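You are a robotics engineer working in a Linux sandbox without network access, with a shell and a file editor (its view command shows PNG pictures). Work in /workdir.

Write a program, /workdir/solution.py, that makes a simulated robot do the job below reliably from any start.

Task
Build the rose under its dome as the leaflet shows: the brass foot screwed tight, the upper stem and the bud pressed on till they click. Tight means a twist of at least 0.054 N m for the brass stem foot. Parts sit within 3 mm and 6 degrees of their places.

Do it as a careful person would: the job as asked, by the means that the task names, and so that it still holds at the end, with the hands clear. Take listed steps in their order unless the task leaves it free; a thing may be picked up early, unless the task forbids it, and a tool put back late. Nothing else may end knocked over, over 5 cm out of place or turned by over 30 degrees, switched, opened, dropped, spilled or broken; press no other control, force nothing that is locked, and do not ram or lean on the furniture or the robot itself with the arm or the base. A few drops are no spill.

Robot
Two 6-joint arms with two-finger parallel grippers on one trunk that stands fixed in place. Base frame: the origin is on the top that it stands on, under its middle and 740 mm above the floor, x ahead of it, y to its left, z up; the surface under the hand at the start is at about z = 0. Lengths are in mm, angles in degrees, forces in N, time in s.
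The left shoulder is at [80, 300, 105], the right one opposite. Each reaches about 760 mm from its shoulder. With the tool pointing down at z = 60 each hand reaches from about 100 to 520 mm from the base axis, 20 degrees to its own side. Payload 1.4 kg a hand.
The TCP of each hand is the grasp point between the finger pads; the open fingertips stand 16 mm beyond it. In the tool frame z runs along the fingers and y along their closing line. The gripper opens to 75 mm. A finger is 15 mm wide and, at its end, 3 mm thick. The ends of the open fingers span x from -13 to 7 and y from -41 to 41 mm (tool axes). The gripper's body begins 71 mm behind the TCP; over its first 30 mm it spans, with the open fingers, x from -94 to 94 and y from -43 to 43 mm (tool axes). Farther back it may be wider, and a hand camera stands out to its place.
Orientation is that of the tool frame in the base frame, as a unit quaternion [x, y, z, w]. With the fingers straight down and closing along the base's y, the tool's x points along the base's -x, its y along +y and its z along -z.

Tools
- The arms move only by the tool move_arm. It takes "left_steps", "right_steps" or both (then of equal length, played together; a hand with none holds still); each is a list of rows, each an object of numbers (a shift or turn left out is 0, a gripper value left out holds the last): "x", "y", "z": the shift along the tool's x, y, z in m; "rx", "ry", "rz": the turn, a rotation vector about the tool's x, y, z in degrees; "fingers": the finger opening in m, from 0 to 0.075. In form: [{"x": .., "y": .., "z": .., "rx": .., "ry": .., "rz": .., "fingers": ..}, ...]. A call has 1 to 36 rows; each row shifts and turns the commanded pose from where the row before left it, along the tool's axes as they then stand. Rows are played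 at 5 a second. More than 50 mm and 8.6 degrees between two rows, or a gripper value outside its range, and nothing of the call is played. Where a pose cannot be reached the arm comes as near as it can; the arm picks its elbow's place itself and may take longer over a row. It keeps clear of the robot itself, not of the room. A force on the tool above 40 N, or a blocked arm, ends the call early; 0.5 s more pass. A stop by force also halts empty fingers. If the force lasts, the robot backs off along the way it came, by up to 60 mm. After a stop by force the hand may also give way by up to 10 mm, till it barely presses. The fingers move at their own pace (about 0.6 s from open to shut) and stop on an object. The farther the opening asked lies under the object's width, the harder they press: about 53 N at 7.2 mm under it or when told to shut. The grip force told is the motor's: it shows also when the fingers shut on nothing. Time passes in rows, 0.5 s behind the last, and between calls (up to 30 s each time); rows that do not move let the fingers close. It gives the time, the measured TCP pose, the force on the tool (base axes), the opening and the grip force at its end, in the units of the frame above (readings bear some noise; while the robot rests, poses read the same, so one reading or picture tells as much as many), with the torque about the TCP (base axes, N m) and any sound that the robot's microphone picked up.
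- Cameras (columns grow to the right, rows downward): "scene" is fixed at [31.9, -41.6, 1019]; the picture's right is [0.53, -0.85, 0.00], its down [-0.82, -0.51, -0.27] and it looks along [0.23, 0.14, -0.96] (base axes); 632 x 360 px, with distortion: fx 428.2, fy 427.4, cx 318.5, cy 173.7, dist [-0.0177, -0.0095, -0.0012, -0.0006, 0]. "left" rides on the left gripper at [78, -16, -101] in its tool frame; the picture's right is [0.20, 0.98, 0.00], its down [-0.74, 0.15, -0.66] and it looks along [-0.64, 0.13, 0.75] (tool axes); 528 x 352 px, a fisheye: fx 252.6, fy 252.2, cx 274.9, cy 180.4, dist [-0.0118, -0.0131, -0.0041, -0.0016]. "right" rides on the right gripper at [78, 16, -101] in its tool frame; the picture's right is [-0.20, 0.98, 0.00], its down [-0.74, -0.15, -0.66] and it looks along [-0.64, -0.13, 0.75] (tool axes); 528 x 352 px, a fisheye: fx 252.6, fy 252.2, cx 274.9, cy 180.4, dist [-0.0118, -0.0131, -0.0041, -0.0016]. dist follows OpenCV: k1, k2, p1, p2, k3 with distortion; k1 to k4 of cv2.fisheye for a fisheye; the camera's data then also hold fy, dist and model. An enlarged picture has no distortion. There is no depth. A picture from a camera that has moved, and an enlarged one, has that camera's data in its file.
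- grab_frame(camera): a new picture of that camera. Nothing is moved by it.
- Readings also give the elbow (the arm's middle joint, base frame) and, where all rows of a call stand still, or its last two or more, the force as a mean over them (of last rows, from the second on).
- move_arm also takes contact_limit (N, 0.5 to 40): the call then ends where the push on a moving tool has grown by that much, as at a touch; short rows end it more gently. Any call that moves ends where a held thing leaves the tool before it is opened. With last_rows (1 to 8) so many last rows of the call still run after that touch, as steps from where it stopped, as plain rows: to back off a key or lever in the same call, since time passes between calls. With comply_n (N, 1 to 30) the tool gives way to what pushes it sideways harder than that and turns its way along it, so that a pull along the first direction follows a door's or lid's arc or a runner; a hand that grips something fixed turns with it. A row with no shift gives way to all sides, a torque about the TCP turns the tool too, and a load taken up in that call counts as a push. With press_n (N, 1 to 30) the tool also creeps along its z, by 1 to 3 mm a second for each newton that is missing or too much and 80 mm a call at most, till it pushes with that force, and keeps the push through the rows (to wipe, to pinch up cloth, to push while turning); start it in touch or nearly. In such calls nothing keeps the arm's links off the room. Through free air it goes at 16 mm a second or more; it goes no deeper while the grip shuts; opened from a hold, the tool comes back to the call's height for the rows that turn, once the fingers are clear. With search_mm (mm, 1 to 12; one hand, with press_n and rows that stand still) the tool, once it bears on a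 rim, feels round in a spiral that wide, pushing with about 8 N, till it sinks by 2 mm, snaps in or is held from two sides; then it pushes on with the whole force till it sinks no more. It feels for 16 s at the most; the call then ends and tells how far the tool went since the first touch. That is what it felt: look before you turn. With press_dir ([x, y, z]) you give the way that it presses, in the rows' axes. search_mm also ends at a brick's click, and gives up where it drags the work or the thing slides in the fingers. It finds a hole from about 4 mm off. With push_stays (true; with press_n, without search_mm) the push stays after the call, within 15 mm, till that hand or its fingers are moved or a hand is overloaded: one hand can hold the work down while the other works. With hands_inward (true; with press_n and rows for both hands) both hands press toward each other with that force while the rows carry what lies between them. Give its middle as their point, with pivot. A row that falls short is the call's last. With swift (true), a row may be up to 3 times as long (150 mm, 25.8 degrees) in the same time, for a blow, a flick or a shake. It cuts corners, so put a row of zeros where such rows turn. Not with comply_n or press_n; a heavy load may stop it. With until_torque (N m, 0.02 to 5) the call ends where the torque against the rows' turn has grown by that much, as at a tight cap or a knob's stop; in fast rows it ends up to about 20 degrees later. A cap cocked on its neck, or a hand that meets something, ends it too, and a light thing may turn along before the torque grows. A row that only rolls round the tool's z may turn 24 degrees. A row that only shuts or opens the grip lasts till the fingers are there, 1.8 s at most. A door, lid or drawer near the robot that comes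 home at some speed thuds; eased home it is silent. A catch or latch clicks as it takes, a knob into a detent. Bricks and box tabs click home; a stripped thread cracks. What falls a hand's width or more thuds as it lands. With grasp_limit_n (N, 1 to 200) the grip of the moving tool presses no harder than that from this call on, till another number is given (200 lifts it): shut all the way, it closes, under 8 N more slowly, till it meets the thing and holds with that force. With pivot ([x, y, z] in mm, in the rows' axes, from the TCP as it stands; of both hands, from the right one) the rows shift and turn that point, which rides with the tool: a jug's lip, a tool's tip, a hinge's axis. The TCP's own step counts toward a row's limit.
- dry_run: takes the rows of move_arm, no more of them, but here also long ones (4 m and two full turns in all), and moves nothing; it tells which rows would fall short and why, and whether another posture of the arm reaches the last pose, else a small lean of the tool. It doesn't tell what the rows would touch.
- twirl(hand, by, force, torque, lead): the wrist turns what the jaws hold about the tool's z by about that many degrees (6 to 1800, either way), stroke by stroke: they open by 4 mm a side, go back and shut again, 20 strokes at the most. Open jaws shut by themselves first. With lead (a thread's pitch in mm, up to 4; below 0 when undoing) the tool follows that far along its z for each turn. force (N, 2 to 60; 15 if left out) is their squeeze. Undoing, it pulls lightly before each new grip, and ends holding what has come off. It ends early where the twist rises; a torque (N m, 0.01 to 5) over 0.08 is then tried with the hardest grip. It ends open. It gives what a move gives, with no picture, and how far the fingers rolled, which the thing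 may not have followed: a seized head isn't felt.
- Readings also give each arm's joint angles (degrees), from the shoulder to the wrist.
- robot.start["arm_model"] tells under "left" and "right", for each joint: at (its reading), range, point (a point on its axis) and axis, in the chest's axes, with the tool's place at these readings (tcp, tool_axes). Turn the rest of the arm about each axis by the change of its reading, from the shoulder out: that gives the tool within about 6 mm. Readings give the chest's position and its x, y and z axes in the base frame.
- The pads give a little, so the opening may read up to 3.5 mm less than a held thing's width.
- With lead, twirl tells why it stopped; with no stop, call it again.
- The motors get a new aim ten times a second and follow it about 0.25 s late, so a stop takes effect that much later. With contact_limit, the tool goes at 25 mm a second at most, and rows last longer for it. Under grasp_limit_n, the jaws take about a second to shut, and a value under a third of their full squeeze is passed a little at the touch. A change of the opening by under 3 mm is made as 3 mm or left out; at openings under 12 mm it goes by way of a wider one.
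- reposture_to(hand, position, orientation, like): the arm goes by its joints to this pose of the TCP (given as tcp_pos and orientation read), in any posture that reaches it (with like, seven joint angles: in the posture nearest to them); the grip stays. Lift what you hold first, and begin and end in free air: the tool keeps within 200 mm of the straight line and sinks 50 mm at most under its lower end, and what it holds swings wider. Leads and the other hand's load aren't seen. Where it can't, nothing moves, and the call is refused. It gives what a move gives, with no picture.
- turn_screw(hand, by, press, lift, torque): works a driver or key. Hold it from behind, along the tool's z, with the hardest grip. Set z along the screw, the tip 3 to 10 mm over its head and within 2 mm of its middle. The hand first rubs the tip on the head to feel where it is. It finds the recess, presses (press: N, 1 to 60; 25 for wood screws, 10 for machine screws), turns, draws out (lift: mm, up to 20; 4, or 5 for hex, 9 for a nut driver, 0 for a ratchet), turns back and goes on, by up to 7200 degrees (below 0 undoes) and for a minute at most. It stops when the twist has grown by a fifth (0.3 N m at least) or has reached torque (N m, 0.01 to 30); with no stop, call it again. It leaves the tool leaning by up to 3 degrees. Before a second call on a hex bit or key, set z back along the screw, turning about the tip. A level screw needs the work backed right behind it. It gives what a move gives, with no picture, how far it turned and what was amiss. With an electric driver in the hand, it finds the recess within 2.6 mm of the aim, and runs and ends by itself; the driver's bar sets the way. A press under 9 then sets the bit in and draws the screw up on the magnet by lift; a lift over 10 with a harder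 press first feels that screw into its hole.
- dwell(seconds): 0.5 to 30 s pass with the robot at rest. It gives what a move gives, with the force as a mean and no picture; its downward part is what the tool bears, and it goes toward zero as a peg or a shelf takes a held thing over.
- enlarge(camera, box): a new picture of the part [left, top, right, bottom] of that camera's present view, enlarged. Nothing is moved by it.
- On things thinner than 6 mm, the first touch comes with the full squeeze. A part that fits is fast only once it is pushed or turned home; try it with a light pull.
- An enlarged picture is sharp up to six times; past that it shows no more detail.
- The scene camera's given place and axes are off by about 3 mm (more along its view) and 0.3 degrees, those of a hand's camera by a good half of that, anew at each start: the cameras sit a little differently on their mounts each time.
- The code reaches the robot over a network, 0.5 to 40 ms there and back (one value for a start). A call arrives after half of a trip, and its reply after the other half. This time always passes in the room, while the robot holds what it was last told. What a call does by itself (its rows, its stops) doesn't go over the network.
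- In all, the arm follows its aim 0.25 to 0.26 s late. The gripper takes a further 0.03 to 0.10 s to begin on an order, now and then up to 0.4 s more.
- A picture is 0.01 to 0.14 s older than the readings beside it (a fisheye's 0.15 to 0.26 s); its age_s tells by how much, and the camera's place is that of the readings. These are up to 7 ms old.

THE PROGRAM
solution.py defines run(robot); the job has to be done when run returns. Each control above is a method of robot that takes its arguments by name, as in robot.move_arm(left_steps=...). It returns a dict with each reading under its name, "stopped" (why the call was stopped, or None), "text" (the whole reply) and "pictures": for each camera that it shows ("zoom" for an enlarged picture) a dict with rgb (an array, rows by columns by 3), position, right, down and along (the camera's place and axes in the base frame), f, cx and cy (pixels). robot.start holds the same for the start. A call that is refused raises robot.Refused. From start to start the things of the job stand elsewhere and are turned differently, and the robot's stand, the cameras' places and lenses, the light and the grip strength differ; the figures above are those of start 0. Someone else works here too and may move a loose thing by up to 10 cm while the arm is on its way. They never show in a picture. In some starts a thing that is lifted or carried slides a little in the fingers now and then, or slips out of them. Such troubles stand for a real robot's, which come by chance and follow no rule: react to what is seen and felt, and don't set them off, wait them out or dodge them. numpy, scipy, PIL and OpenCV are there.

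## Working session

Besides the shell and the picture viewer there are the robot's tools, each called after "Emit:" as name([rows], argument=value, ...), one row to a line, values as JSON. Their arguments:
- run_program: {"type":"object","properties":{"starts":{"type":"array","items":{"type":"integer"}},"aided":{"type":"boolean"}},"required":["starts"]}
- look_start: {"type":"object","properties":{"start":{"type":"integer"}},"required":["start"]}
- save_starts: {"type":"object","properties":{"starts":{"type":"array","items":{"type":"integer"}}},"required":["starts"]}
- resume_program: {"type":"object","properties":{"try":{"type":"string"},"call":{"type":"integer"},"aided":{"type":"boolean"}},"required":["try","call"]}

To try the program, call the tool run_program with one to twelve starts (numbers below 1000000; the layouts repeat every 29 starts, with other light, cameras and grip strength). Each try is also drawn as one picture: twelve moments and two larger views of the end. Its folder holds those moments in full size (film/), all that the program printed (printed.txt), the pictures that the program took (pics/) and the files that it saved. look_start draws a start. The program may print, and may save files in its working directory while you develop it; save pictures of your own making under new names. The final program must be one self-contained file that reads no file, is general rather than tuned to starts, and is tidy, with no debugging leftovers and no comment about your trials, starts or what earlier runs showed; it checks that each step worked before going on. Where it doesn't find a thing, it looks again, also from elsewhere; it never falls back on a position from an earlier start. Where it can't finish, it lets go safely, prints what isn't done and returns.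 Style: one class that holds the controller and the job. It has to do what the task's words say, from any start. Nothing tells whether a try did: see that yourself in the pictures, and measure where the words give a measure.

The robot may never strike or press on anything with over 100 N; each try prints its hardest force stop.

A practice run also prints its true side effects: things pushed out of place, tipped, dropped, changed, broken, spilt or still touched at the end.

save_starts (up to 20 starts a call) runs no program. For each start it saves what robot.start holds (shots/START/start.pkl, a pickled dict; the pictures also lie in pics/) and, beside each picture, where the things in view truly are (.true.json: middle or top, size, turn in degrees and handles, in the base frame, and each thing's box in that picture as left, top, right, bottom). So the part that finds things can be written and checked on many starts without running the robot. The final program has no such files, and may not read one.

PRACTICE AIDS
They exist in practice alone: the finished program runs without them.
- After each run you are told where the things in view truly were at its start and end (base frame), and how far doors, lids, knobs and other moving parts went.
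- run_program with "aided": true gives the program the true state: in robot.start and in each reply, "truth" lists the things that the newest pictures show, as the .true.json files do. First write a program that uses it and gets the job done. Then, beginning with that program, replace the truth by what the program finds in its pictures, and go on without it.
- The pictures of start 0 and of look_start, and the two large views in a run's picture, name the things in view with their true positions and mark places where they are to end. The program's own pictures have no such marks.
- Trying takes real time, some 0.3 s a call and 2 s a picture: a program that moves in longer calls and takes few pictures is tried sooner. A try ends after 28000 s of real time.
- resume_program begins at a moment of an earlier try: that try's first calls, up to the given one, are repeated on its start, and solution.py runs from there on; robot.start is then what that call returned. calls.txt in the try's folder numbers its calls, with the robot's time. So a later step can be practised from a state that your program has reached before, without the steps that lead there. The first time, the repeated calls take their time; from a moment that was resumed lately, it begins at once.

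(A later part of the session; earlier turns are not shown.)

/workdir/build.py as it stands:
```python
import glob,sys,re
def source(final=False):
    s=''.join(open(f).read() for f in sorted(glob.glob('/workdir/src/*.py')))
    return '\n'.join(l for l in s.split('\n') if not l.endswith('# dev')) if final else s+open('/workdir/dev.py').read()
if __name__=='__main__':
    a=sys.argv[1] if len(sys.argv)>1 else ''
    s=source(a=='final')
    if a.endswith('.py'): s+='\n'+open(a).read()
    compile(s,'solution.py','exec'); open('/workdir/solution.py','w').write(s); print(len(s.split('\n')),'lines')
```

```bash
cd /workdir; ls; wc -l src/*.py dev.py lab.py build.py
```

```text
base.py
build.py
dev.py
exp.py
fit.py
lab.py
mont.py
pics
runs
see.py
shots
solution.py
src
start0
t1.py
t2.py
t3.py
tmp
views.py
vis.py
x1.py
x2.py
x3.py
  211 src/a_geometry.py
   33 src/b_parts.py
  223 src/c_vision.py
  291 src/d_motion.py
  152 src/e_look.py
   58 dev.py
   31 lab.py
    9 build.py
 1008 total
```

```bash
cd /workdir; cat src/a_geometry.py src/b_parts.py
```

```text
"""Builds the rose under its dome with two soft arms, guided by their hand cameras.

Lengths are in mm, angles in degrees, forces in N; poses are 4 x 4 matrices in the base frame.
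The arms calibrate themselves on the plinth. Every part is modelled as a solid of revolution
whose outline is fitted to enlarged pictures, on the table and again in the hand.
"""
from types import SimpleNamespace

import cv2
import numpy as np
from scipy.optimize import least_squares
from scipy.sparse.csgraph import dijkstra
from scipy.spatial.transform import Rotation

HANDS = ('left', 'right')
SIDE = {'left': -1, 'right': 1}
UP = np.array([0., 0., 1.])
DOWNWARD = np.diag([-1., 1., -1.])

# The arm: joint ranges, and how each joint gives way.
LOWER = np.array([-148, -88, 28, -88, 14, -118.])
UPPER = np.array([173, 118, 175, 88, 166, 118.])
FRICTION = np.array([0.35, 0.8, 1.1, 1.45, 0.85, 0.75])
BACKLASH = np.array([0.19, 0.06, 0.06, 0.11, 0.1, 0.])
STIFFNESS = np.array([80., 80., 80., 10., 10., 10.])
LEVERS = np.array([5.5, 6., 5.5, 4., 3., 1.6])
WRIST_TO_TCP = np.array([44., 0., 166.3])
TOOL_AT_ZERO = np.array([[0., 0., 1.], [0., 1., 0.], [-1., 0., 0.]])

# A finger, slice by slice from its tip: z, x of its back, x of its front, thickness.
FINGER = np.array([(16, -5, 7, 3), (4, -14, 7, 6), (-9, -24, 7, 10), (-20, -33, 7, 13), (-30, -42, 7, 17),
                   (-43, -58, 7, 22), (-51, -77, 7, 26), (-60, -94, 7, 29), (-75, -94, 7, 29)], float)


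def unit(v):
    v = np.asarray(v, float)
    return v / (np.linalg.norm(v, axis=-1, keepdims=True) + 1e-12)


def norm(v):
    return np.linalg.norm(v, axis=-1)


def turn(axis, angle):
    """Rotation matrices about the x, y or z axis (0, 1, 2)."""
    a = np.radians(angle)
    i, j = (axis + 1) % 3, (axis + 2) % 3
    R = np.zeros(np.shape(a) + (3, 3))
    R[..., axis, axis] = 1
    R[..., i, i] = R[..., j, j] = np.cos(a)
    R[..., j, i] = np.sin(a)
    R[..., i, j] = -np.sin(a)
    return R


def rotation(vector):
    return Rotation.from_rotvec(vector, degrees=True).as_matrix()


def rotvec(R):
    return Rotation.from_matrix(R).as_rotvec(degrees=True)


def angle_between(a, b):
    return np.degrees(np.arccos(np.clip((unit(a) * unit(b)).sum(-1), -1, 1)))


def swing(a, b):
    """The smallest rotation that takes direction a to direction b."""
    return rotation(unit(np.cross(a, b)) * angle_between(a, b))


def pose(R=None, p=(0, 0, 0)):
    R, p = np.eye(3) if R is None else np.asarray(R), np.asarray(p, float)
    T = np.zeros(np.broadcast_shapes(R.shape[:-2], p.shape[:-1]) + (4, 4))
    T[..., :3, :3], T[..., :3, 3], T[..., 3, 3] = R, p, 1
    return T


def axis_pose(axis, p):
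    """A pose at p whose z lies along the axis."""
    z = unit(axis)
    x = unit(np.cross([0, 1, 0] if abs(z[1]) < 0.9 else [1, 0, 0], z))
    return pose(np.c_[x, np.cross(z, x), z], p)


def inverse(T):
    return np.linalg.inv(T)


def apply(T, points):
    return np.asarray(points, float) @ np.swapaxes(T[..., :3, :3], -1, -2) + (
        T[..., None, :3, 3] if np.ndim(points) > 1 else T[..., :3, 3])


def shifted(T, by):
    return pose(None, by) @ T


def grid(*values):
    """All combinations of the values, one flat array for each."""
    return [g.ravel() for g in np.meshgrid(*[np.asarray(v, float) for v in values], indexing='ij')]


def arm_base(hand):
    return np.array([60., -300. * SIDE[hand], 105.])


def chain(hand, q):
    """Tool pose for joint angles q, with shoulder, elbow, forearm end, wrist and wrist motor."""
    q, side = np.moveaxis(np.asarray(q, float), -1, 0), SIDE[hand]
    R = turn(2, side * q[0])
    shoulder = arm_base(hand) + R @ [20., 0, 0]
    R = R @ turn(1, q[1])
    elbow = shoulder + R @ [0, 0, 264.]
    R = R @ turn(1, q[2] - 90)
    forearm = elbow + R @ [245., 0, 60]
    R = R @ turn(1, q[3])
    wrist = forearm + R @ [74.1, 0, 0]
    motor = wrist + R @ [0, 0, 62.]
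    R = R @ turn(2, -side * (q[4] - 90)) @ turn(0, side * q[5]) @ TOOL_AT_ZERO
    return pose(R, wrist + R @ WRIST_TO_TCP), (shoulder, elbow, forearm, wrist, motor)


def forward(hand, q):
    return chain(hand, q)[0]


def solve_joints(hand, T):
    """Joint angles for tool poses; NaN where the arm is too short."""
    side, R = SIDE[hand], T[..., :3, :3]
    w = T[..., :3, 3] - R @ WRIST_TO_TCP - arm_base(hand)
    heading = np.degrees(np.arctan2(w[..., 1], w[..., 0]))
    M = turn(2, -heading) @ R @ TOOL_AT_ZERO.T
    yaw = np.degrees(np.arcsin(np.clip(M[..., 1, 0], -1, 1)))
    pitch = np.arctan2(-M[..., 2, 0], M[..., 0, 0])
    pitch = np.where(pitch < -2.1, pitch + 2 * np.pi, pitch)
    roll = np.degrees(np.arctan2(-M[..., 1, 2], M[..., 1, 1]))
    u = np.hypot(w[..., 0], w[..., 1]) - 20 - 74.1 * np.cos(pitch)
    v = w[..., 2] + 74.1 * np.sin(pitch)
    length = np.hypot(245, 60)
    c = (u * u + v * v - 264 ** 2 - length ** 2) / (2 * 264 * length)
    bend = np.arccos(np.where(abs(c) < 0.98, c, np.nan))
    lift = np.degrees(np.arctan2(u, v) - np.arctan2(length * np.sin(bend), 264 + length * c))
    elbow = np.degrees(bend + np.arctan2(60, 245))
    wrist = np.degrees(pitch) - (lift + elbow - 90)
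    return np.stack([side * heading, lift, elbow, wrist, 90 - side * yaw, side * roll], -1)


def jacobian(hand, q):
    """Shift (mm) and turn (degrees) of the tool for one degree of each joint."""
    T, U = forward(hand, q), forward(hand, q + 0.01 * np.eye(6))
    return np.c_[U[:, :3, 3] - T[:3, 3], rotvec(U[:, :3, :3] @ T[:3, :3].T)].T / 0.01


def weight_torques(hand, q):
    """Roughly what the arm's own weight puts on shoulder, elbow and wrist (N m)."""
    T, (shoulder, elbow, forearm, wrist, _) = chain(hand, q)
    out = unit((shoulder - arm_base(hand)))
    masses = [(1.4, (shoulder + elbow) / 2), (1., (elbow + forearm) / 2), (1.4, wrist + 35 * T[..., :3, 2])]
    return np.stack([sum(m * ((p - joint) * out).sum(-1) for m, p in masses[k:]) * 0.00981
                     for k, joint in enumerate((shoulder, elbow, forearm))], -1)


def finger_points(opening):
    """Points on both fingers in the tool frame: [finger, slice, point, xyz]."""
    z, back, front, thick = FINGER.T
    xs = [(front, 0), (front, 1), ((front + back) / 2, 0), ((front + back) / 2, 1), (back, 0), (back, 0.7)]
    return np.array([np.stack([np.c_[x, s * (opening / 2 + k * thick), z] for x, k in xs], 1) for s in (-1, 1)])


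def arm_spheres(hand, q, opening):
    """Centres and radii of spheres that cover the hand and the arm, and how many are the hand's."""
    T, (shoulder, elbow, forearm, wrist, motor) = chain(hand, q)
    fingers = finger_points(opening).reshape(-1, 3)
    body = [(x, y, -82, 14) for x in (-82, -44, -6) for y in (-36, 0, 36)]
    body += [(-44, 0, -115, 32), (-44, 0, -145, 32), (15, 0, -118, 9), (40, 8 * SIDE[hand], -116, 9),
             (62, 12 * SIDE[hand], -114, 9), (86, 17 * SIDE[hand], -110, 21)]
    local = np.r_[np.c_[fingers, np.zeros(len(fingers))], body]
    links = [(wrist, 36), (motor, 40), (forearm, 42)]
    links += [(forearm + (elbow - forearm) * t, 45) for t in (0.2, 0.4, 0.6, 0.8, 1)]
    links += [(elbow + (shoulder - elbow) * t, 42) for t in (0.2, 0.4, 0.6, 0.8, 1)]
    centres = np.concatenate([apply(T, local[:, :3]), np.stack([p for p, _ in links], -2)], -2)
    return centres, np.r_[local[:, 3], [r for _, r in links]], len(local)




def box_distance(points, T, half):
    d = abs((points - T[:3, 3]) @ T[:3, :3]) - half
    return norm(np.maximum(d, 0)) + np.minimum(d.max(-1), 0)


def cylinder_distance(points, T, radius, bottom, top):
    v = points - T[:3, 3]
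    height = v @ T[:3, 2]
    out = np.sqrt(np.maximum((v * v).sum(-1) - height ** 2, 0)) - radius
    up = np.maximum(bottom - height, height - top)
    return np.hypot(np.maximum(out, 0), np.maximum(up, 0)) + np.minimum(np.maximum(out, up), 0)


def between(A, B, fractions):
    """Poses on the straight line from A to B."""
    t = np.asarray(fractions, float)[:, None]
    return pose(rotation(t * rotvec(B[:3, :3] @ A[:3, :3].T)) @ A[:3, :3], A[:3, 3] + t * (B[:3, 3] - A[:3, 3]))


def subdivide(corners, step):
    """Joint angles along a polygon, at most step degrees apart."""
    pieces = [np.linspace(a, b, 2 + int(abs(b - a).max() / step))[1:] for a, b in zip(corners, corners[1:])]
    return np.concatenate([corners[:1]] + pieces)


AREA = ((60., 580.), (-520., 600.))
BOARD_TOP = 9.
BOARD_HALF = np.array([135., 310., BOARD_TOP])
LEAFLET_HALF = np.array([40., 225., 160.])


def part(title, profile, **details):
    """A part as a solid of revolution: (radius, height) from the middle of its foot to its top."""
    profile = np.array(profile, float)
    return SimpleNamespace(title=title, profile=profile, radius=profile[:, 0].max(), height=profile[:, 1].max(),
                           middle=profile[:, 1].max() / 2, **details)


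PARTS = {
    'plinth': part('plinth', [
        (0, 0.5), (61.5, 0.5), (63, 2), (63, 9.8), (62.5, 11.4), (61.2, 12.9), (59.2, 14), (56.6, 14.7), (53.7, 15),
        (48, 15), (48, 19.9), (45.4, 23.1), (7.4, 23.1), (7.4, 35), (6.4, 36), (2.8, 36), (2.8, 43.4), (1.8, 45),
        (0, 45)], hull=[(63, 0, 15), (48, 15, 23), (8, 23, 45)]),
    'moss': part('moss ring', [(8.2, 0), (28.5, 0), (28.5, 6), (25, 10), (18, 12), (8.2, 12), (8.2, 0)], hull=[(29, 0, 12)]),
    'foot': part('brass foot', [(0, 0), (9.5, 0), (9.5, 17), (3.5, 17), (3.5, 56), (0, 56)], hull=[(10, 0, 56)]),
    'leaf': part('leaf trio', [(3.5, 0), (6.5, 0), (6.5, 10), (3.5, 10), (3.5, 0)], hull=[(42, 0, 14)]),
    'stem': part('upper stem', [(0, 0), (7.2, 0), (7.2, 12), (3.5, 12), (8.5, 20), (8.5, 25), (3, 25), (3, 44), (0, 44)], hull=[(10, 0, 44)]),
    'cup': part('petal cup', [(0, 0), (10, 0), (29, 27), (0, 27)], hull=[(30, 0, 27)]),
    'bud': part('bud', [(0, 0), (7.2, 0), (7.2, 11), (18.5, 25), (16, 41), (0, 41)], hull=[(19, 0, 41)]),
    'dome': part('dome', [(0, 0), (52.5, 0), (52.5, 130), (11, 165), (11, 181), (0, 181)], hull=[(53, 0, 160), (12, 160, 181)]),
}


def leaflet_pose(x, y, yaw):
    """The pose of a box behind the leaflet's face, from the middle of its lower edge."""
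    return pose(turn(2, yaw) @ turn(1, 26.8), [x, y, 0]) @ pose(None, [LEAFLET_HALF[0], 0, LEAFLET_HALF[2] - 15])
```

```bash
cd /workdir; cat src/c_vision.py
```

```text
def contour(profile, eye, step):
    """Edges of a solid of revolution that show from the eye: points, tangents, normals, is-silhouette."""
    profile = np.asarray(profile, float)
    d = np.diff(profile, axis=0)
    normal = unit(np.c_[d[:, 1], -d[:, 0]])
    distance, heading, rows = np.hypot(eye[0], eye[1]) + 1e-9, np.arctan2(eye[1], eye[0]), []
    for i, ((r, h), (nr, nz)) in enumerate(zip(profile, normal)):
        grazing = (r - nz * (eye[2] - h) / nr) / distance if abs(nr) > 1e-6 else 2
        if abs(grazing) < 1:
            n = max(1, round(norm(d[i]) / step))
            side = profile[i] + np.outer((np.arange(n) + 0.5) / n, d[i])
            for a in (np.arccos(grazing), -np.arccos(grazing)):
                rows.append(np.c_[side, np.tile([a, -nz, nr, 0, nr, nz, 1], (n, 1))])
        if i and r > 0:
            n = max(8, int(2 * np.pi * r / step))
            a = (np.arange(n) + 0.5) * 2 * np.pi / n
            before, after = [m[0] * (distance * np.cos(a) - r) + m[1] * (eye[2] - h) > 0 for m in normal[i - 1:i + 1]]
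            rim = (before != after) & (d[i - 1, 0] * d[i, 1] > d[i - 1, 1] * d[i, 0])
            crease = before & after & (normal[i - 1] @ normal[i] < 0.9)
            mean = unit(normal[i - 1] + normal[i])
            rows.append(np.c_[np.tile([r, h], (n, 1)), a, np.tile([0, 0, 1, *mean], (n, 1)), rim][rim | crease])
    r, h, a, tr, tz, ta, nr, nz, rim = np.concatenate(rows).T
    c, s = np.cos(a + heading), np.sin(a + heading)
    points = np.c_[r * c, r * s, h]
    seen = ~hidden(profile, points, eye)
    tangents, normals = np.c_[tr * c - ta * s, tr * s + ta * c, tz], np.c_[nr * c, nr * s, nz]
    return points[seen], tangents[seen], normals[seen], rim[seen] > 0


def hidden(profile, points, eye):
    """Which points the solid of revolution hides from the eye."""
    profile = np.asarray(profile, float)
    span = max(np.ptp(profile[:, 1]), 2 * profile[:, 0].max())
    along = points[:, None] + unit(eye - points)[:, None] * (span * np.linspace(0.08, 1, 40) ** 2)[:, None]
    r, h = np.hypot(along[..., 0], along[..., 1]), along[..., 2]
    inside = np.zeros(r.shape, bool)
    for (r0, h0), (r1, h1) in zip(profile, profile[1:]):
        if h0 != h1:
            t = (h - h0) / (h1 - h0)
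            inside ^= (t >= 0) & (t < 1) & (r < r0 + t * (r1 - r0) - 0.05 * np.sign(h1 - h0))
    return inside.any(1)


def project(view, points):
    """Pixels of points of the base frame, in a pinhole or a fisheye picture."""
    X = (points - view.pose[:3, 3]) @ view.pose[:3, :3]
    if view.dist is None:
        scale = 1 / np.maximum(X[..., 2], 1)
    else:
        r = np.hypot(X[..., 0], X[..., 1]) + 1e-9
        a = np.arctan2(r, X[..., 2])
        scale = a * np.polyval([*view.dist[::-1], 1], np.minimum(a, 1.4) ** 2) / r
    return view.centre + view.f * X[..., :2] * scale[..., None]


def sample(image, pixels, outside=0):
    pixels = np.clip(pixels, -9999, 9999).astype(np.float32)
    return cv2.remap(image, pixels[..., 0], pixels[..., 1], cv2.INTER_LINEAR, borderValue=outside)


def visible(view, pixels):
    return sample(view.free, pixels[None])[0] > 0.99 if len(pixels) else np.zeros(0, bool)


def cover(view, points, rim=2):
    """Marks what the hull of the points hides in the picture."""
    ahead = (points - view.pose[:3, 3]) @ view.pose[:3, 2] > 5
    if ahead.sum() > 2:
        hull = cv2.convexHull(np.clip(project(view, points[ahead]), -9999, 9999).astype(np.int32))
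        cv2.fillConvexPoly(view.free, hull, 0)
        cv2.polylines(view.free, [hull], True, 0, 2 * rim + 1)


def mask_fingers(view, tool, opening):
    for finger in finger_points(opening):
        for k in range(len(finger) - 1):
            cover(view, apply(tool, finger[k:k + 2].reshape(-1, 3)), 2 + int(view.f / 120))
    if view.dist is not None:
        v, u = np.indices(view.free.shape)
        view.free[(v > 265) | (np.hypot(u - view.centre[0], v - view.centre[1]) > view.f)] = 0


def outline(view, shape, T, spacing):
    """The edges of a shape at pose T: points, their pixels, outward directions there, is-silhouette."""
    eye = apply(inverse(T), view.pose[:3, 3])
    step = spacing * norm(eye - [0, 0, shape.middle]) / view.f
    points, tangents, normals, rim = contour(shape.profile, eye, step)
    points, tangents, normals = apply(T, points), tangents @ T[:3, :3].T, normals @ T[:3, :3].T
    pixels = project(view, points)
    across = unit(project(view, points + 0.05 * tangents) - pixels)[:, ::-1] * [1, -1]
    across *= np.where(((project(view, points + 0.05 * normals) - pixels) * across).sum(1) < 0, -1, 1)[:, None]
    return points, pixels, across, rim


def edge_maps(image, free, blur=1.5):
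    """How clearly each pixel lies on an edge, for eight directions."""
    gx, gy = cv2.Sobel(image, cv2.CV_32F, 1, 0) / 8, cv2.Sobel(image, cv2.CV_32F, 0, 1) / 8
    xx, xy, yy = [(a * b).sum(2) for a, b in ((gx, gx), (gx, gy), (gy, gy))]
    maps = []
    for a in np.arange(8) * np.pi / 8:
        c, s = np.cos(a), np.sin(a)
        share = (c * c * xx + 2 * c * s * xy + s * s * yy) / (xx + yy + 0.01)
        maps.append(cv2.GaussianBlur((share ** 4).astype(np.float32), (0, 0), blur))
    maps = np.array(maps)
    return (maps - maps.mean()) * (free > 0.99)


def edge_votes(maps, pixels, across, reach):
    """Mean edge strength under an outline for every second shift within reach."""
    direction = np.round(np.arctan2(across[:, 1], across[:, 0]) * 8 / np.pi).astype(int) % 8
    votes = np.zeros((reach + 1, reach + 1), np.float32)
    for (u, v), k in zip(np.round(pixels).astype(int) - reach, direction):
        i, j = max(0, (1 - v) // 2), max(0, (1 - u) // 2)
        if i <= reach and j <= reach:
            patch = maps[k, v + 2 * i:v + 2 * reach + 1:2, u + 2 * j:u + 2 * reach + 1:2]
            votes[i:i + patch.shape[0], j:j + patch.shape[1]] += patch
    return votes / max(len(pixels), 1)


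def search(view, shape, guesses, reach, keep):
    """Shifts each guessed pose across the picture; gives the poses that lie best on edges."""
    if view.edges is None:
        view.edges = edge_maps(view.image, view.free)
    found = []
    for T in guesses:
        depth = (apply(T, [0, 0, shape.middle]) - view.pose[:3, 3]) @ view.pose[:3, 2]
        span = int(np.clip(reach * view.f / depth, 2, 160))
        _, pixels, across, _ = outline(view, shape, T, 5)
        votes = edge_votes(view.edges, pixels, across, span)
        v, u = np.nonzero(votes == cv2.dilate(votes, np.ones((5, 5))))
        for k in np.argsort(-votes[v, u])[:keep]:
            by = np.array([2 * u[k] - span, 2 * v[k] - span]) * depth / view.f
            found.append((votes[v[k], u[k]], shifted(T, view.pose[:3, :2] @ by)))
    return [T for _, T in sorted(found, key=lambda item: -item[0])[:keep]]


def edges_near(image, pixels, across, reach):
    """Offsets and strengths of the edges met on a short line across each outline point."""
    steps = np.arange(-reach - 1, reach + 1.01, 0.5)
    lines = pixels[:, None] + steps[:, None] * across[:, None]
    aside = (across[:, ::-1] * [-1, 1])[:, None]
    values = sum(sample(image, lines + k * aside) for k in (-1.5, 0, 1.5)) / 3
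    slope = norm(values[:, 2:] - values[:, :-2])
    a, b, c = slope[:, :-2], slope[:, 1:-1], slope[:, 2:]
    offsets = steps[2:-2] + np.clip(0.25 * (a - c) / np.minimum(a - 2 * b + c, -1e-9), -0.5, 0.5)
    return offsets, np.where((b >= a) & (b > c), b * b / (b * b + 0.25 ** 2), 0)


def refine(views, shape, T, prior, spread, widths=(5, 3, 2, 1.2, 0.8, 0.8)):
    """Pulls the outline onto the edges of the pictures, held by a prior pose and its covariance.

    Gives the pose, the share of the outline that found an edge, and the covariance."""
    centre, firmness = np.array([0, 0, shape.middle]), inverse(spread)
    for width in widths:
        middle, parts = apply(T, centre), []
        for view in views:
            points, pixels, across, _ = outline(view, shape, T, 3)
            seen = visible(view, pixels)
            if seen.sum() >= 12:
                points, pixels, across = points[seen], pixels[seen], across[seen]
                slope = np.stack([((project(view, points + 0.01 * e) - pixels) * across).sum(1) / 0.01
                                  for e in np.eye(3)], 1)
                parts.append((np.c_[slope, np.radians(np.cross(points - middle, slope))],
                              *edges_near(view.image, pixels, across, int(2.5 * width + 2))))
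        if not parts:
            return SimpleNamespace(pose=T, quality=0, spread=spread)
        J, offsets, strengths = map(np.concatenate, zip(*parts))
        pull = firmness @ np.r_[apply(prior, centre) - middle, rotvec(prior[:3, :3] @ T[:3, :3].T)]
        x = np.zeros(6)
        for _ in range(5):
            match = strengths * np.exp(-0.5 * ((offsets - (J @ x)[:, None]) / width) ** 2)
            total = match.sum(1)
            weight = total / (total + 0.15) * np.minimum(total, 1) / (1.5 * max(width, 1)) ** 2
            H = J.T @ (J * weight[:, None]) + firmness
            x = np.linalg.solve(H, J.T @ (weight * (match * offsets).sum(1) / (total + 1e-9)) + pull)
        R = rotation(x[3:]) @ T[:3, :3]
        T = pose(R, middle + x[:3] - R @ centre)
    return SimpleNamespace(pose=T, quality=match.max(1).mean(), spread=inverse(H))


def covariance(across, along, tilt, spin=1., R=np.eye(3)):
    """Spread of a pose: shifts across and along the z of the frame R, turns off and about it."""
    A = np.kron(np.eye(2), R) * [across, across, along, tilt, tilt, spin]
    return A @ A.T


def locate(view, shape, guesses, spread, reach, keep=3):
    """The best fit of a shape within reach of the guessed poses."""
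    fits = [refine([view], shape, T, T, spread) for T in search(view, shape, guesses, reach, keep)]
    return max(fits, key=lambda fit: fit.quality)


def top_view(view, height, cell=2.):
    """The picture as a map of the level plane at that height (rows along y, columns along x), and its free part."""
    x, y = np.meshgrid(np.arange(*AREA[0], cell), np.arange(*AREA[1], cell))
    pixels = project(view, np.dstack([x, y, np.full(x.shape, height)]))
    return sample(view.image, pixels), sample(view.free, pixels)


def map_peaks(score, count, gap, cell=2.):
    """Places (x, y) of the highest peaks of a map, at least gap apart."""
    score, places = score.astype(np.float32), []
    for _ in range(count):
        v, u = np.unravel_index(score.argmax(), score.shape)
        places.append(np.array([AREA[0][0] + cell * u, AREA[1][0] + cell * v]))
        cv2.circle(score, (int(u), int(v)), int(gap / cell), -1e9, -1)
    return places


def outline_votes(maps, points, directions, cell=2.):
    """Mean edge strength under a flat outline, for each cell of the map as its origin."""
    steps = np.round(points / cell).astype(int)
    pad, (rows, columns) = abs(steps).max(), maps.shape[1:]
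    padded = np.pad(maps, ((0, 0), (pad, pad), (pad, pad)))
    return sum(padded[round(a / 22.5) % 8, v:v + rows, u:u + columns]
               for (u, v), a in zip(steps + pad, directions)) / len(steps)


def ring_votes(maps, radius):
    a = np.arange(48) * 7.5
    return outline_votes(maps, radius * turn(2, a)[:, :2, 0], a)
```

```bash
cd /workdir; cat src/d_motion.py
```

```text
class RoseBuilder:
    """Controller and job. A step that goes wrong raises RuntimeError and is tried again."""

    def __init__(self, robot):
        self.robot = robot
        self.readings = {key: value for key, value in robot.start.items() if key != 'pictures'}
        self.read = {hand: self.joint_readings(hand) for hand in HANDS}
        self.aim = {hand: None for hand in HANDS}
        self.sag = {hand: np.zeros(6) for hand in HANDS}
        self.friction = {hand: FRICTION.copy() for hand in HANDS}
        self.errors = {hand: np.zeros(15) for hand in HANDS}
        self.mount = {hand: self.picture_mount(hand, robot.start['pictures'][hand]) for hand in HANDS}
        self.lens = {hand: self.picture_view(robot.start['pictures'][hand], np.eye(4)) for hand in HANDS}
        self.resting = {hand: True for hand in HANDS}
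        self.held = {hand: None for hand in HANDS}
        self.things = {}
        self.built = []
        self.sightings = []
        self.board = self.leaflet = None
        self.explored = False
        self.random = np.random.default_rng(0)

    # ---- Readings ----

    def call(self, tool, **arguments):
        reply = getattr(self.robot, tool)(**arguments)
        self.readings.update({key: value for key, value in reply.items() if key != 'pictures'})
        if 'left_tcp_pos' in reply:
            self.read = {hand: self.joint_readings(hand) for hand in HANDS}
        return reply

    def joint_readings(self, hand):
        """Joint angles that agree best with the rounded angles and the rounded tool pose."""
        q = np.delete(np.array(self.readings[hand + '_joint angles'], float), 2)
        T, J = forward(hand, q), jacobian(hand, q)
        R = Rotation.from_quat(self.readings[hand + '_orientation']).as_matrix()
        miss = np.r_[self.readings[hand + '_tcp_pos'] - T[:3, 3], rotvec(R @ T[:3, :3].T)]
        weight = np.array([0.4, 0.4, 0.4, 0.6, 0.6, 0.6])
        return q + np.linalg.lstsq(np.r_[J * weight[:, None], np.eye(6)], np.r_[miss * weight, np.zeros(6)], None)[0]

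    def opening(self, hand):
        return self.readings[hand + '_grip_width']

    def links(self, hand):
        """Joint angles behind the gears' backlash."""
        lag = 0 if self.aim[hand] is None else self.aim[hand] - self.read[hand]
        return self.read[hand] - BACKLASH * np.clip(2 * lag / FRICTION, -1, 1)

    @staticmethod
    def deviation(hand, q, errors):
        """How far the true joint angles lie from the read ones: offsets, and bending under the arm's weight."""
        bend = weight_torques(hand, q) * errors[12:]
        return errors[:6] + bend @ np.eye(6)[1:4]

    def joints(self, hand):
        q = self.links(hand)
        return q + self.deviation(hand, q, self.errors[hand])

    def as_read(self, hand, q):
        errors = self.errors[hand]
        return q - self.deviation(hand, q - errors[:6], errors)

    def tool(self, hand):
        return forward(hand, self.joints(hand))

    # ---- Obstacles ----

    def floor_height(self, points):
        if self.board is None:
            return np.full(np.shape(points)[:-1], BOARD_TOP)
        return np.where(box_distance(np.asarray(points) * [1, 1, 0], self.board, BOARD_HALF) <= 0, BOARD_TOP, 0.)

    def distances(self, points, ignore=()):
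        """How far the points are from the room and from the parts on the table."""
        x, y, z = np.moveaxis(points, -1, 0)
        gaps = [z - (BOARD_TOP if self.board is None else 0), np.hypot(x, y) - np.where(z < 110, 52, 35),
                y + 570, 660 - y, 640 - x]
        gaps += [np.maximum(np.hypot(*np.moveaxis(points - arm_base(hand), -1, 0)[:2]) - 75, z - 12) for hand in HANDS]
        if self.board is not None:
            gaps.append(box_distance(points, self.board, BOARD_HALF))
        if self.leaflet is not None:
            gaps.append(box_distance(points, self.leaflet, LEAFLET_HALF))
        if not self.explored:
            gaps.append(box_distance(points, pose(None, [450, 0, 0]), [300, 600, 200]))
        for name, T in self.things.items():
            if name not in ignore:
                gaps += [cylinder_distance(points, T, *cylinder) for cylinder in PARTS[name].hull]
        return np.min(gaps, 0)

    def spheres(self, hand, q, opening, load):
        """Spheres round the arm and round its load, which is a part's name and its pose in the tool."""
        centres, radii, in_hand = arm_spheres(hand, q, opening)
        if load:
            ring = np.c_[np.cos(np.arange(8) * np.pi / 4), np.sin(np.arange(8) * np.pi / 4)]
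            skin = np.concatenate([np.c_[r * ring, np.full(8, h)] for r, bottom, top in PARTS[load[0]].hull
                                   for h in np.linspace(bottom, top, 2 + int((top - bottom) / 30))])
            centres = np.concatenate([apply(forward(hand, q), apply(load[1], skin)), centres], -2)
            radii, in_hand = np.r_[np.zeros(len(skin)), radii], in_hand + len(skin)
        return centres, radii, in_hand

    def clearance(self, hand, q, opening=None, ignore=(), load=True, both=True):
        """The least gap round the arm for each row of joint angles; the fingertips may come nearest."""
        opening = self.opening(hand) if opening is None else opening
        centres, radii, in_hand = self.spheres(hand, q, opening, self.held[hand] if load is True else load)
        reserve = np.clip(norm(centres - forward(hand, q)[:, None, :3, 3]) / 25 - 0.8, 0, 8) * (radii > 0)
        gaps = self.distances(centres[:, :-3], ignore) - radii[:-3] - reserve[:, :-3]
        own = np.minimum(cylinder_distance(centres[:, :in_hand], pose(None, arm_base(hand)), 60, -105, 45),
                         norm(centres[:, :in_hand, None] - centres[:, None, -5:-1]).min(-1) - 50) - radii[:in_hand]
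        least = np.minimum(gaps.min(1), own.min(1))
        if both:
            other = HANDS[hand == 'left']
            theirs, their_radii, _ = self.spheres(other, self.joints(other), self.opening(other), self.held[other])
            a, b = [(r > 0) | (np.arange(len(r)) % 5 == 0) for r in (radii, their_radii)]
            mine = centres[:, a]
            squares = (mine ** 2).sum(-1)[..., None] - 2 * mine @ theirs[b].T + (theirs[b] ** 2).sum(-1)
            apart = np.sqrt(np.maximum(squares, 0)) - radii[a, None] - their_radii[b]
            least = np.minimum(least, apart.min((1, 2)) - 25)
        return least

    def joint_margin(self, hand, q):
        """Degrees left to the nearest joint limit or singular posture, for true joint angles."""
        read = q - self.errors[hand][:6]
        heading = turn(2, SIDE[hand] * read[..., 0])[..., 0]
        outreach = ((chain(hand, read)[1][3] - arm_base(hand)) * heading).sum(-1)
        margin = np.minimum(np.minimum(read - LOWER, UPPER - read).min(-1), (outreach - 65) / 4)
        return np.nan_to_num(margin, nan=-99)

    def room(self, hand, poses, margin=3.5, **options):
        """Joint angles and clearance for tool poses; the clearance is -99 out of reach."""
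        q = solve_joints(hand, poses)
        gap = np.full(len(q), -99.)
        within = np.flatnonzero(self.joint_margin(hand, q) > margin)
        for start in range(0, len(within), 400):
            some = within[start:start + 400]
            gap[some] = self.clearance(hand, q[some], **options)
        return q, gap

    def route(self, hand, goal, margin=16):
        """Corners of a short, free way in joint space, or None."""
        ends = np.array([self.joints(hand), goal])
        end_gaps, slack = self.clearance(hand, ends), min(3, self.joint_margin(hand, ends).min() - 2)

        def free(q):
            needed = (end_gaps - 1 + 0.15 * norm((q[:, None] - ends) * LEVERS)).min(1)
            return (self.clearance(hand, q) > np.minimum(needed, margin)) & (self.joint_margin(hand, q) > slack)

        if free(subdivide(ends, 1.5)).all():
            return ends
        lifts = np.array([[0, -a, b, 0, 0, 0] for a, b in ((5, 0), (12, 0), (12, -8), (24, 0), (24, 12), (35, 8))])
        bases = ends[0] + np.linspace(0, 1, 4)[:, None] * (ends[1] - ends[0])
        nodes = np.r_[ends, (bases[:, None] + lifts).reshape(-1, 6)]
        for scatter in (8, 16, 28):
            extra = bases[self.random.integers(4, size=50)] + lifts[self.random.integers(6, size=50)]
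            nodes = np.r_[nodes, extra + self.random.normal(0, scatter, (50, 6))]
            nodes = np.r_[ends, nodes[2:][free(nodes[2:])]]
            cost, checked = norm((nodes[:, None] - nodes) * LEVERS) + 15, set()
            for _ in range(150):
                length, before = dijkstra(cost, indices=1, return_predecessors=True)
                if length[0] > 1e5:
                    break
                way = [0]
                while way[-1] != 1:
                    way.append(before[way[-1]])
                for a, b in zip(way, way[1:]):
                    if (a, b) not in checked and not free(subdivide(nodes[[a, b]], 1.5)).all():
                        cost[a, b] = cost[b, a] = 1e6
                        break
                    checked.add((a, b))
                else:
                    return nodes[way]
        return None

    # ---- Motion ----

    def anchor(self, hand, q=None):
        """Rows are relative; this makes the commanded pose a known one, by default the one that is read."""
        q = np.clip(self.read[hand] if q is None else q, LOWER + 0.5, UPPER - 0.5)
        T = forward(hand, q)
        self.call('reposture_to', hand=hand, position=T[:3, 3].tolist(), like=np.insert(q, 2, 0).tolist(),
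                  orientation=Rotation.from_matrix(T[:3, :3]).as_quat().tolist())
        self.aim[hand], self.resting[hand] = q, False

    def play(self, hand, aims, opening=None, **options):
        """Sends commanded joint angles, a row for each; gives the text of the replies."""
        steps, text = [], ''
        for last, aim in zip([self.aim[hand], *aims], aims):
            count = 1 + int(max(norm((aim - last) * LEVERS) / 45, abs(aim - last)[3:].max() / 7))
            while True:
                T = forward(hand, np.linspace(last, aim, count + 1))
                D = inverse(T[:-1]) @ T[1:]
                if norm(D[:, :3, 3]).max() < 48 and norm(rotvec(D[:, :3, :3])).max() < 8.4:
                    break
                count += 1
            steps += np.c_[D[:, :3, 3] / 1000, rotvec(D[:, :3, :3])].tolist()
        rows = [dict(zip(('x', 'y', 'z', 'rx', 'ry', 'rz'), step)) for step in steps]
        if opening is not None:
            rows[0]['fingers'] = float(np.clip(opening, 0, 75)) / 1000
        self.aim[hand], self.resting[hand] = np.array(aims[-1]), False
        for start in range(0, len(rows), 36):
            reply = self.call('move_arm', **{hand + '_steps': rows[start:start + 36]}, **options)
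            text += reply['text']
            if reply['stopped'] or 'out of reach' in reply['text']:
                self.note('STOP', reply['stopped'], reply['text'][:300])  # dev
                self.anchor(hand)
                raise RuntimeError('the %s arm was stopped: %s' % (hand, reply['stopped'] or 'out of reach'))
        return text

    def lead(self, hand, path):
        """Commands for a path of true joint angles, each ahead by what friction holds back; and the last directions."""
        path, last = self.as_read(hand, np.asarray(path)), self.links(hand)
        lag, directions, aims = self.aim[hand] - last, np.zeros(6), []
        for q in path:
            moving = abs(q - last) > 0.04
            directions = np.where(moving, np.sign(q - last), directions)
            needed = np.where(moving, self.sag[hand] + directions * self.friction[hand], lag)
            if not aims:
                aims.append(last + lag + 0.7 * (needed - lag))
            lag, last = needed, np.where(moving, q, last)
            aims.append(last + lag)
        return list(np.clip(aims, LOWER + 0.5, UPPER - 0.5)), directions

    def follow(self, hand, path, opening=None, learn=True):
        """Moves through true joint angles, a row for each, and learns how far the joints stay behind."""
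        aims, directions = self.lead(hand, path)
        text = self.play(hand, aims + aims[-1:], opening)
        if learn:
            surprise = self.aim[hand] - self.links(hand) - self.sag[hand] - directions * self.friction[hand]
            surprise = np.clip(surprise, -2, 2) * abs(directions)
            self.sag[hand] += 0.45 * surprise
            self.friction[hand] = np.clip(self.friction[hand] + 0.35 * directions * surprise,
                                          0.4 * FRICTION, 2.2 * FRICTION)
        return text

    def travel(self, hand, goal, opening=None):
        """Goes round all obstacles to these joint angles."""
        corners = self.route(hand, goal)
        if corners is None:
            raise RuntimeError('no free way for the %s arm' % hand)
        self.run_route(hand, corners, opening)

    def run_route(self, hand, corners, opening=None):
        """Moves from corner to corner, gently at each."""
        path, stride = [], 16 if self.held[hand] else 24
        for a, b in zip(corners, corners[1:]):
            count = 3 + int(max(norm((b - a) * LEVERS) / stride, abs(b - a).max() / 4.4))
            t = np.arange(1, count + 1)[:, None] / count
            path += list(a + (b - a) * (t - np.sin(2 * np.pi * t) / 7))
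        self.follow(hand, path, opening, learn=False)
        if (abs(self.aim[hand] - self.read[hand] - self.sag[hand]) > 1.3 * self.friction[hand] + 0.8).any():
            self.note('DRIFT', hand, self.aim[hand], self.aim[hand] - self.read[hand], level=0)  # dev
            self.anchor(hand, self.aim[hand])
            self.note('after', self.aim[hand] - self.read[hand], level=0)  # dev

    def line(self, hand, goal, stride):
        """True joint angles that take the tool straight to a pose."""
        T = self.tool(hand)
        length = max(norm(goal[:3, 3] - T[:3, 3]), 2 * norm(rotvec(goal[:3, :3] @ T[:3, :3].T)))
        count = 1 + int(length / stride)
        path = solve_joints(hand, between(T, goal, np.arange(1, count + 1) / count))
        if self.joint_margin(hand, path).min() < -1:
            raise RuntimeError('out of reach for the %s arm' % hand)
        return path

    def slide(self, hand, goal, stride=8, **options):
        return self.follow(hand, self.line(hand, goal, stride), **options)

    def settle(self, hand, goal, point=(0, 0, 0), tolerance=0.7, weights=(1, 1, 0.5, 0.5, 0.5, 0.15), tries=10):
        """Trims the pose till a point of the tool is at its goal. A joint either rests or slips a fair step."""
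        subsets = (np.arange(1, 64)[:, None] >> np.arange(6)) & 1
        for _ in range(tries):
            q, T = self.joints(hand), self.tool(hand)
            miss = np.r_[apply(goal, point) - apply(T, point), rotvec(goal[:3, :3] @ T[:3, :3].T)] * weights
            if norm(miss) < tolerance:
                return True
            J = jacobian(hand, q)
            J[:3] += np.radians(np.cross(J[3:].T, T[:3, :3] @ point)).T
            J *= np.array(weights)[:, None]
            steps = np.linalg.pinv(J * subsets[:, None]) @ miss * subsets
            steps = np.sign(steps) * np.maximum(abs(steps), 0.22)
            cost = norm(steps @ J.T - miss) ** 2 + subsets @ (0.12 * norm(J.T)) ** 2
            cost += 99 * (self.joint_margin(hand, q + steps) < 1)
            self.note('  trim', miss, steps[cost.argmin()], level=2)  # dev
            self.follow(hand, [q + steps[cost.argmin()]])
        return False

    def grip(self, hand, opening, force=200):
        """Moves the fingers only; gives their opening."""
        self.play(hand, [self.aim[hand]] * 3, opening, grasp_limit_n=force)
        return self.opening(hand)
```

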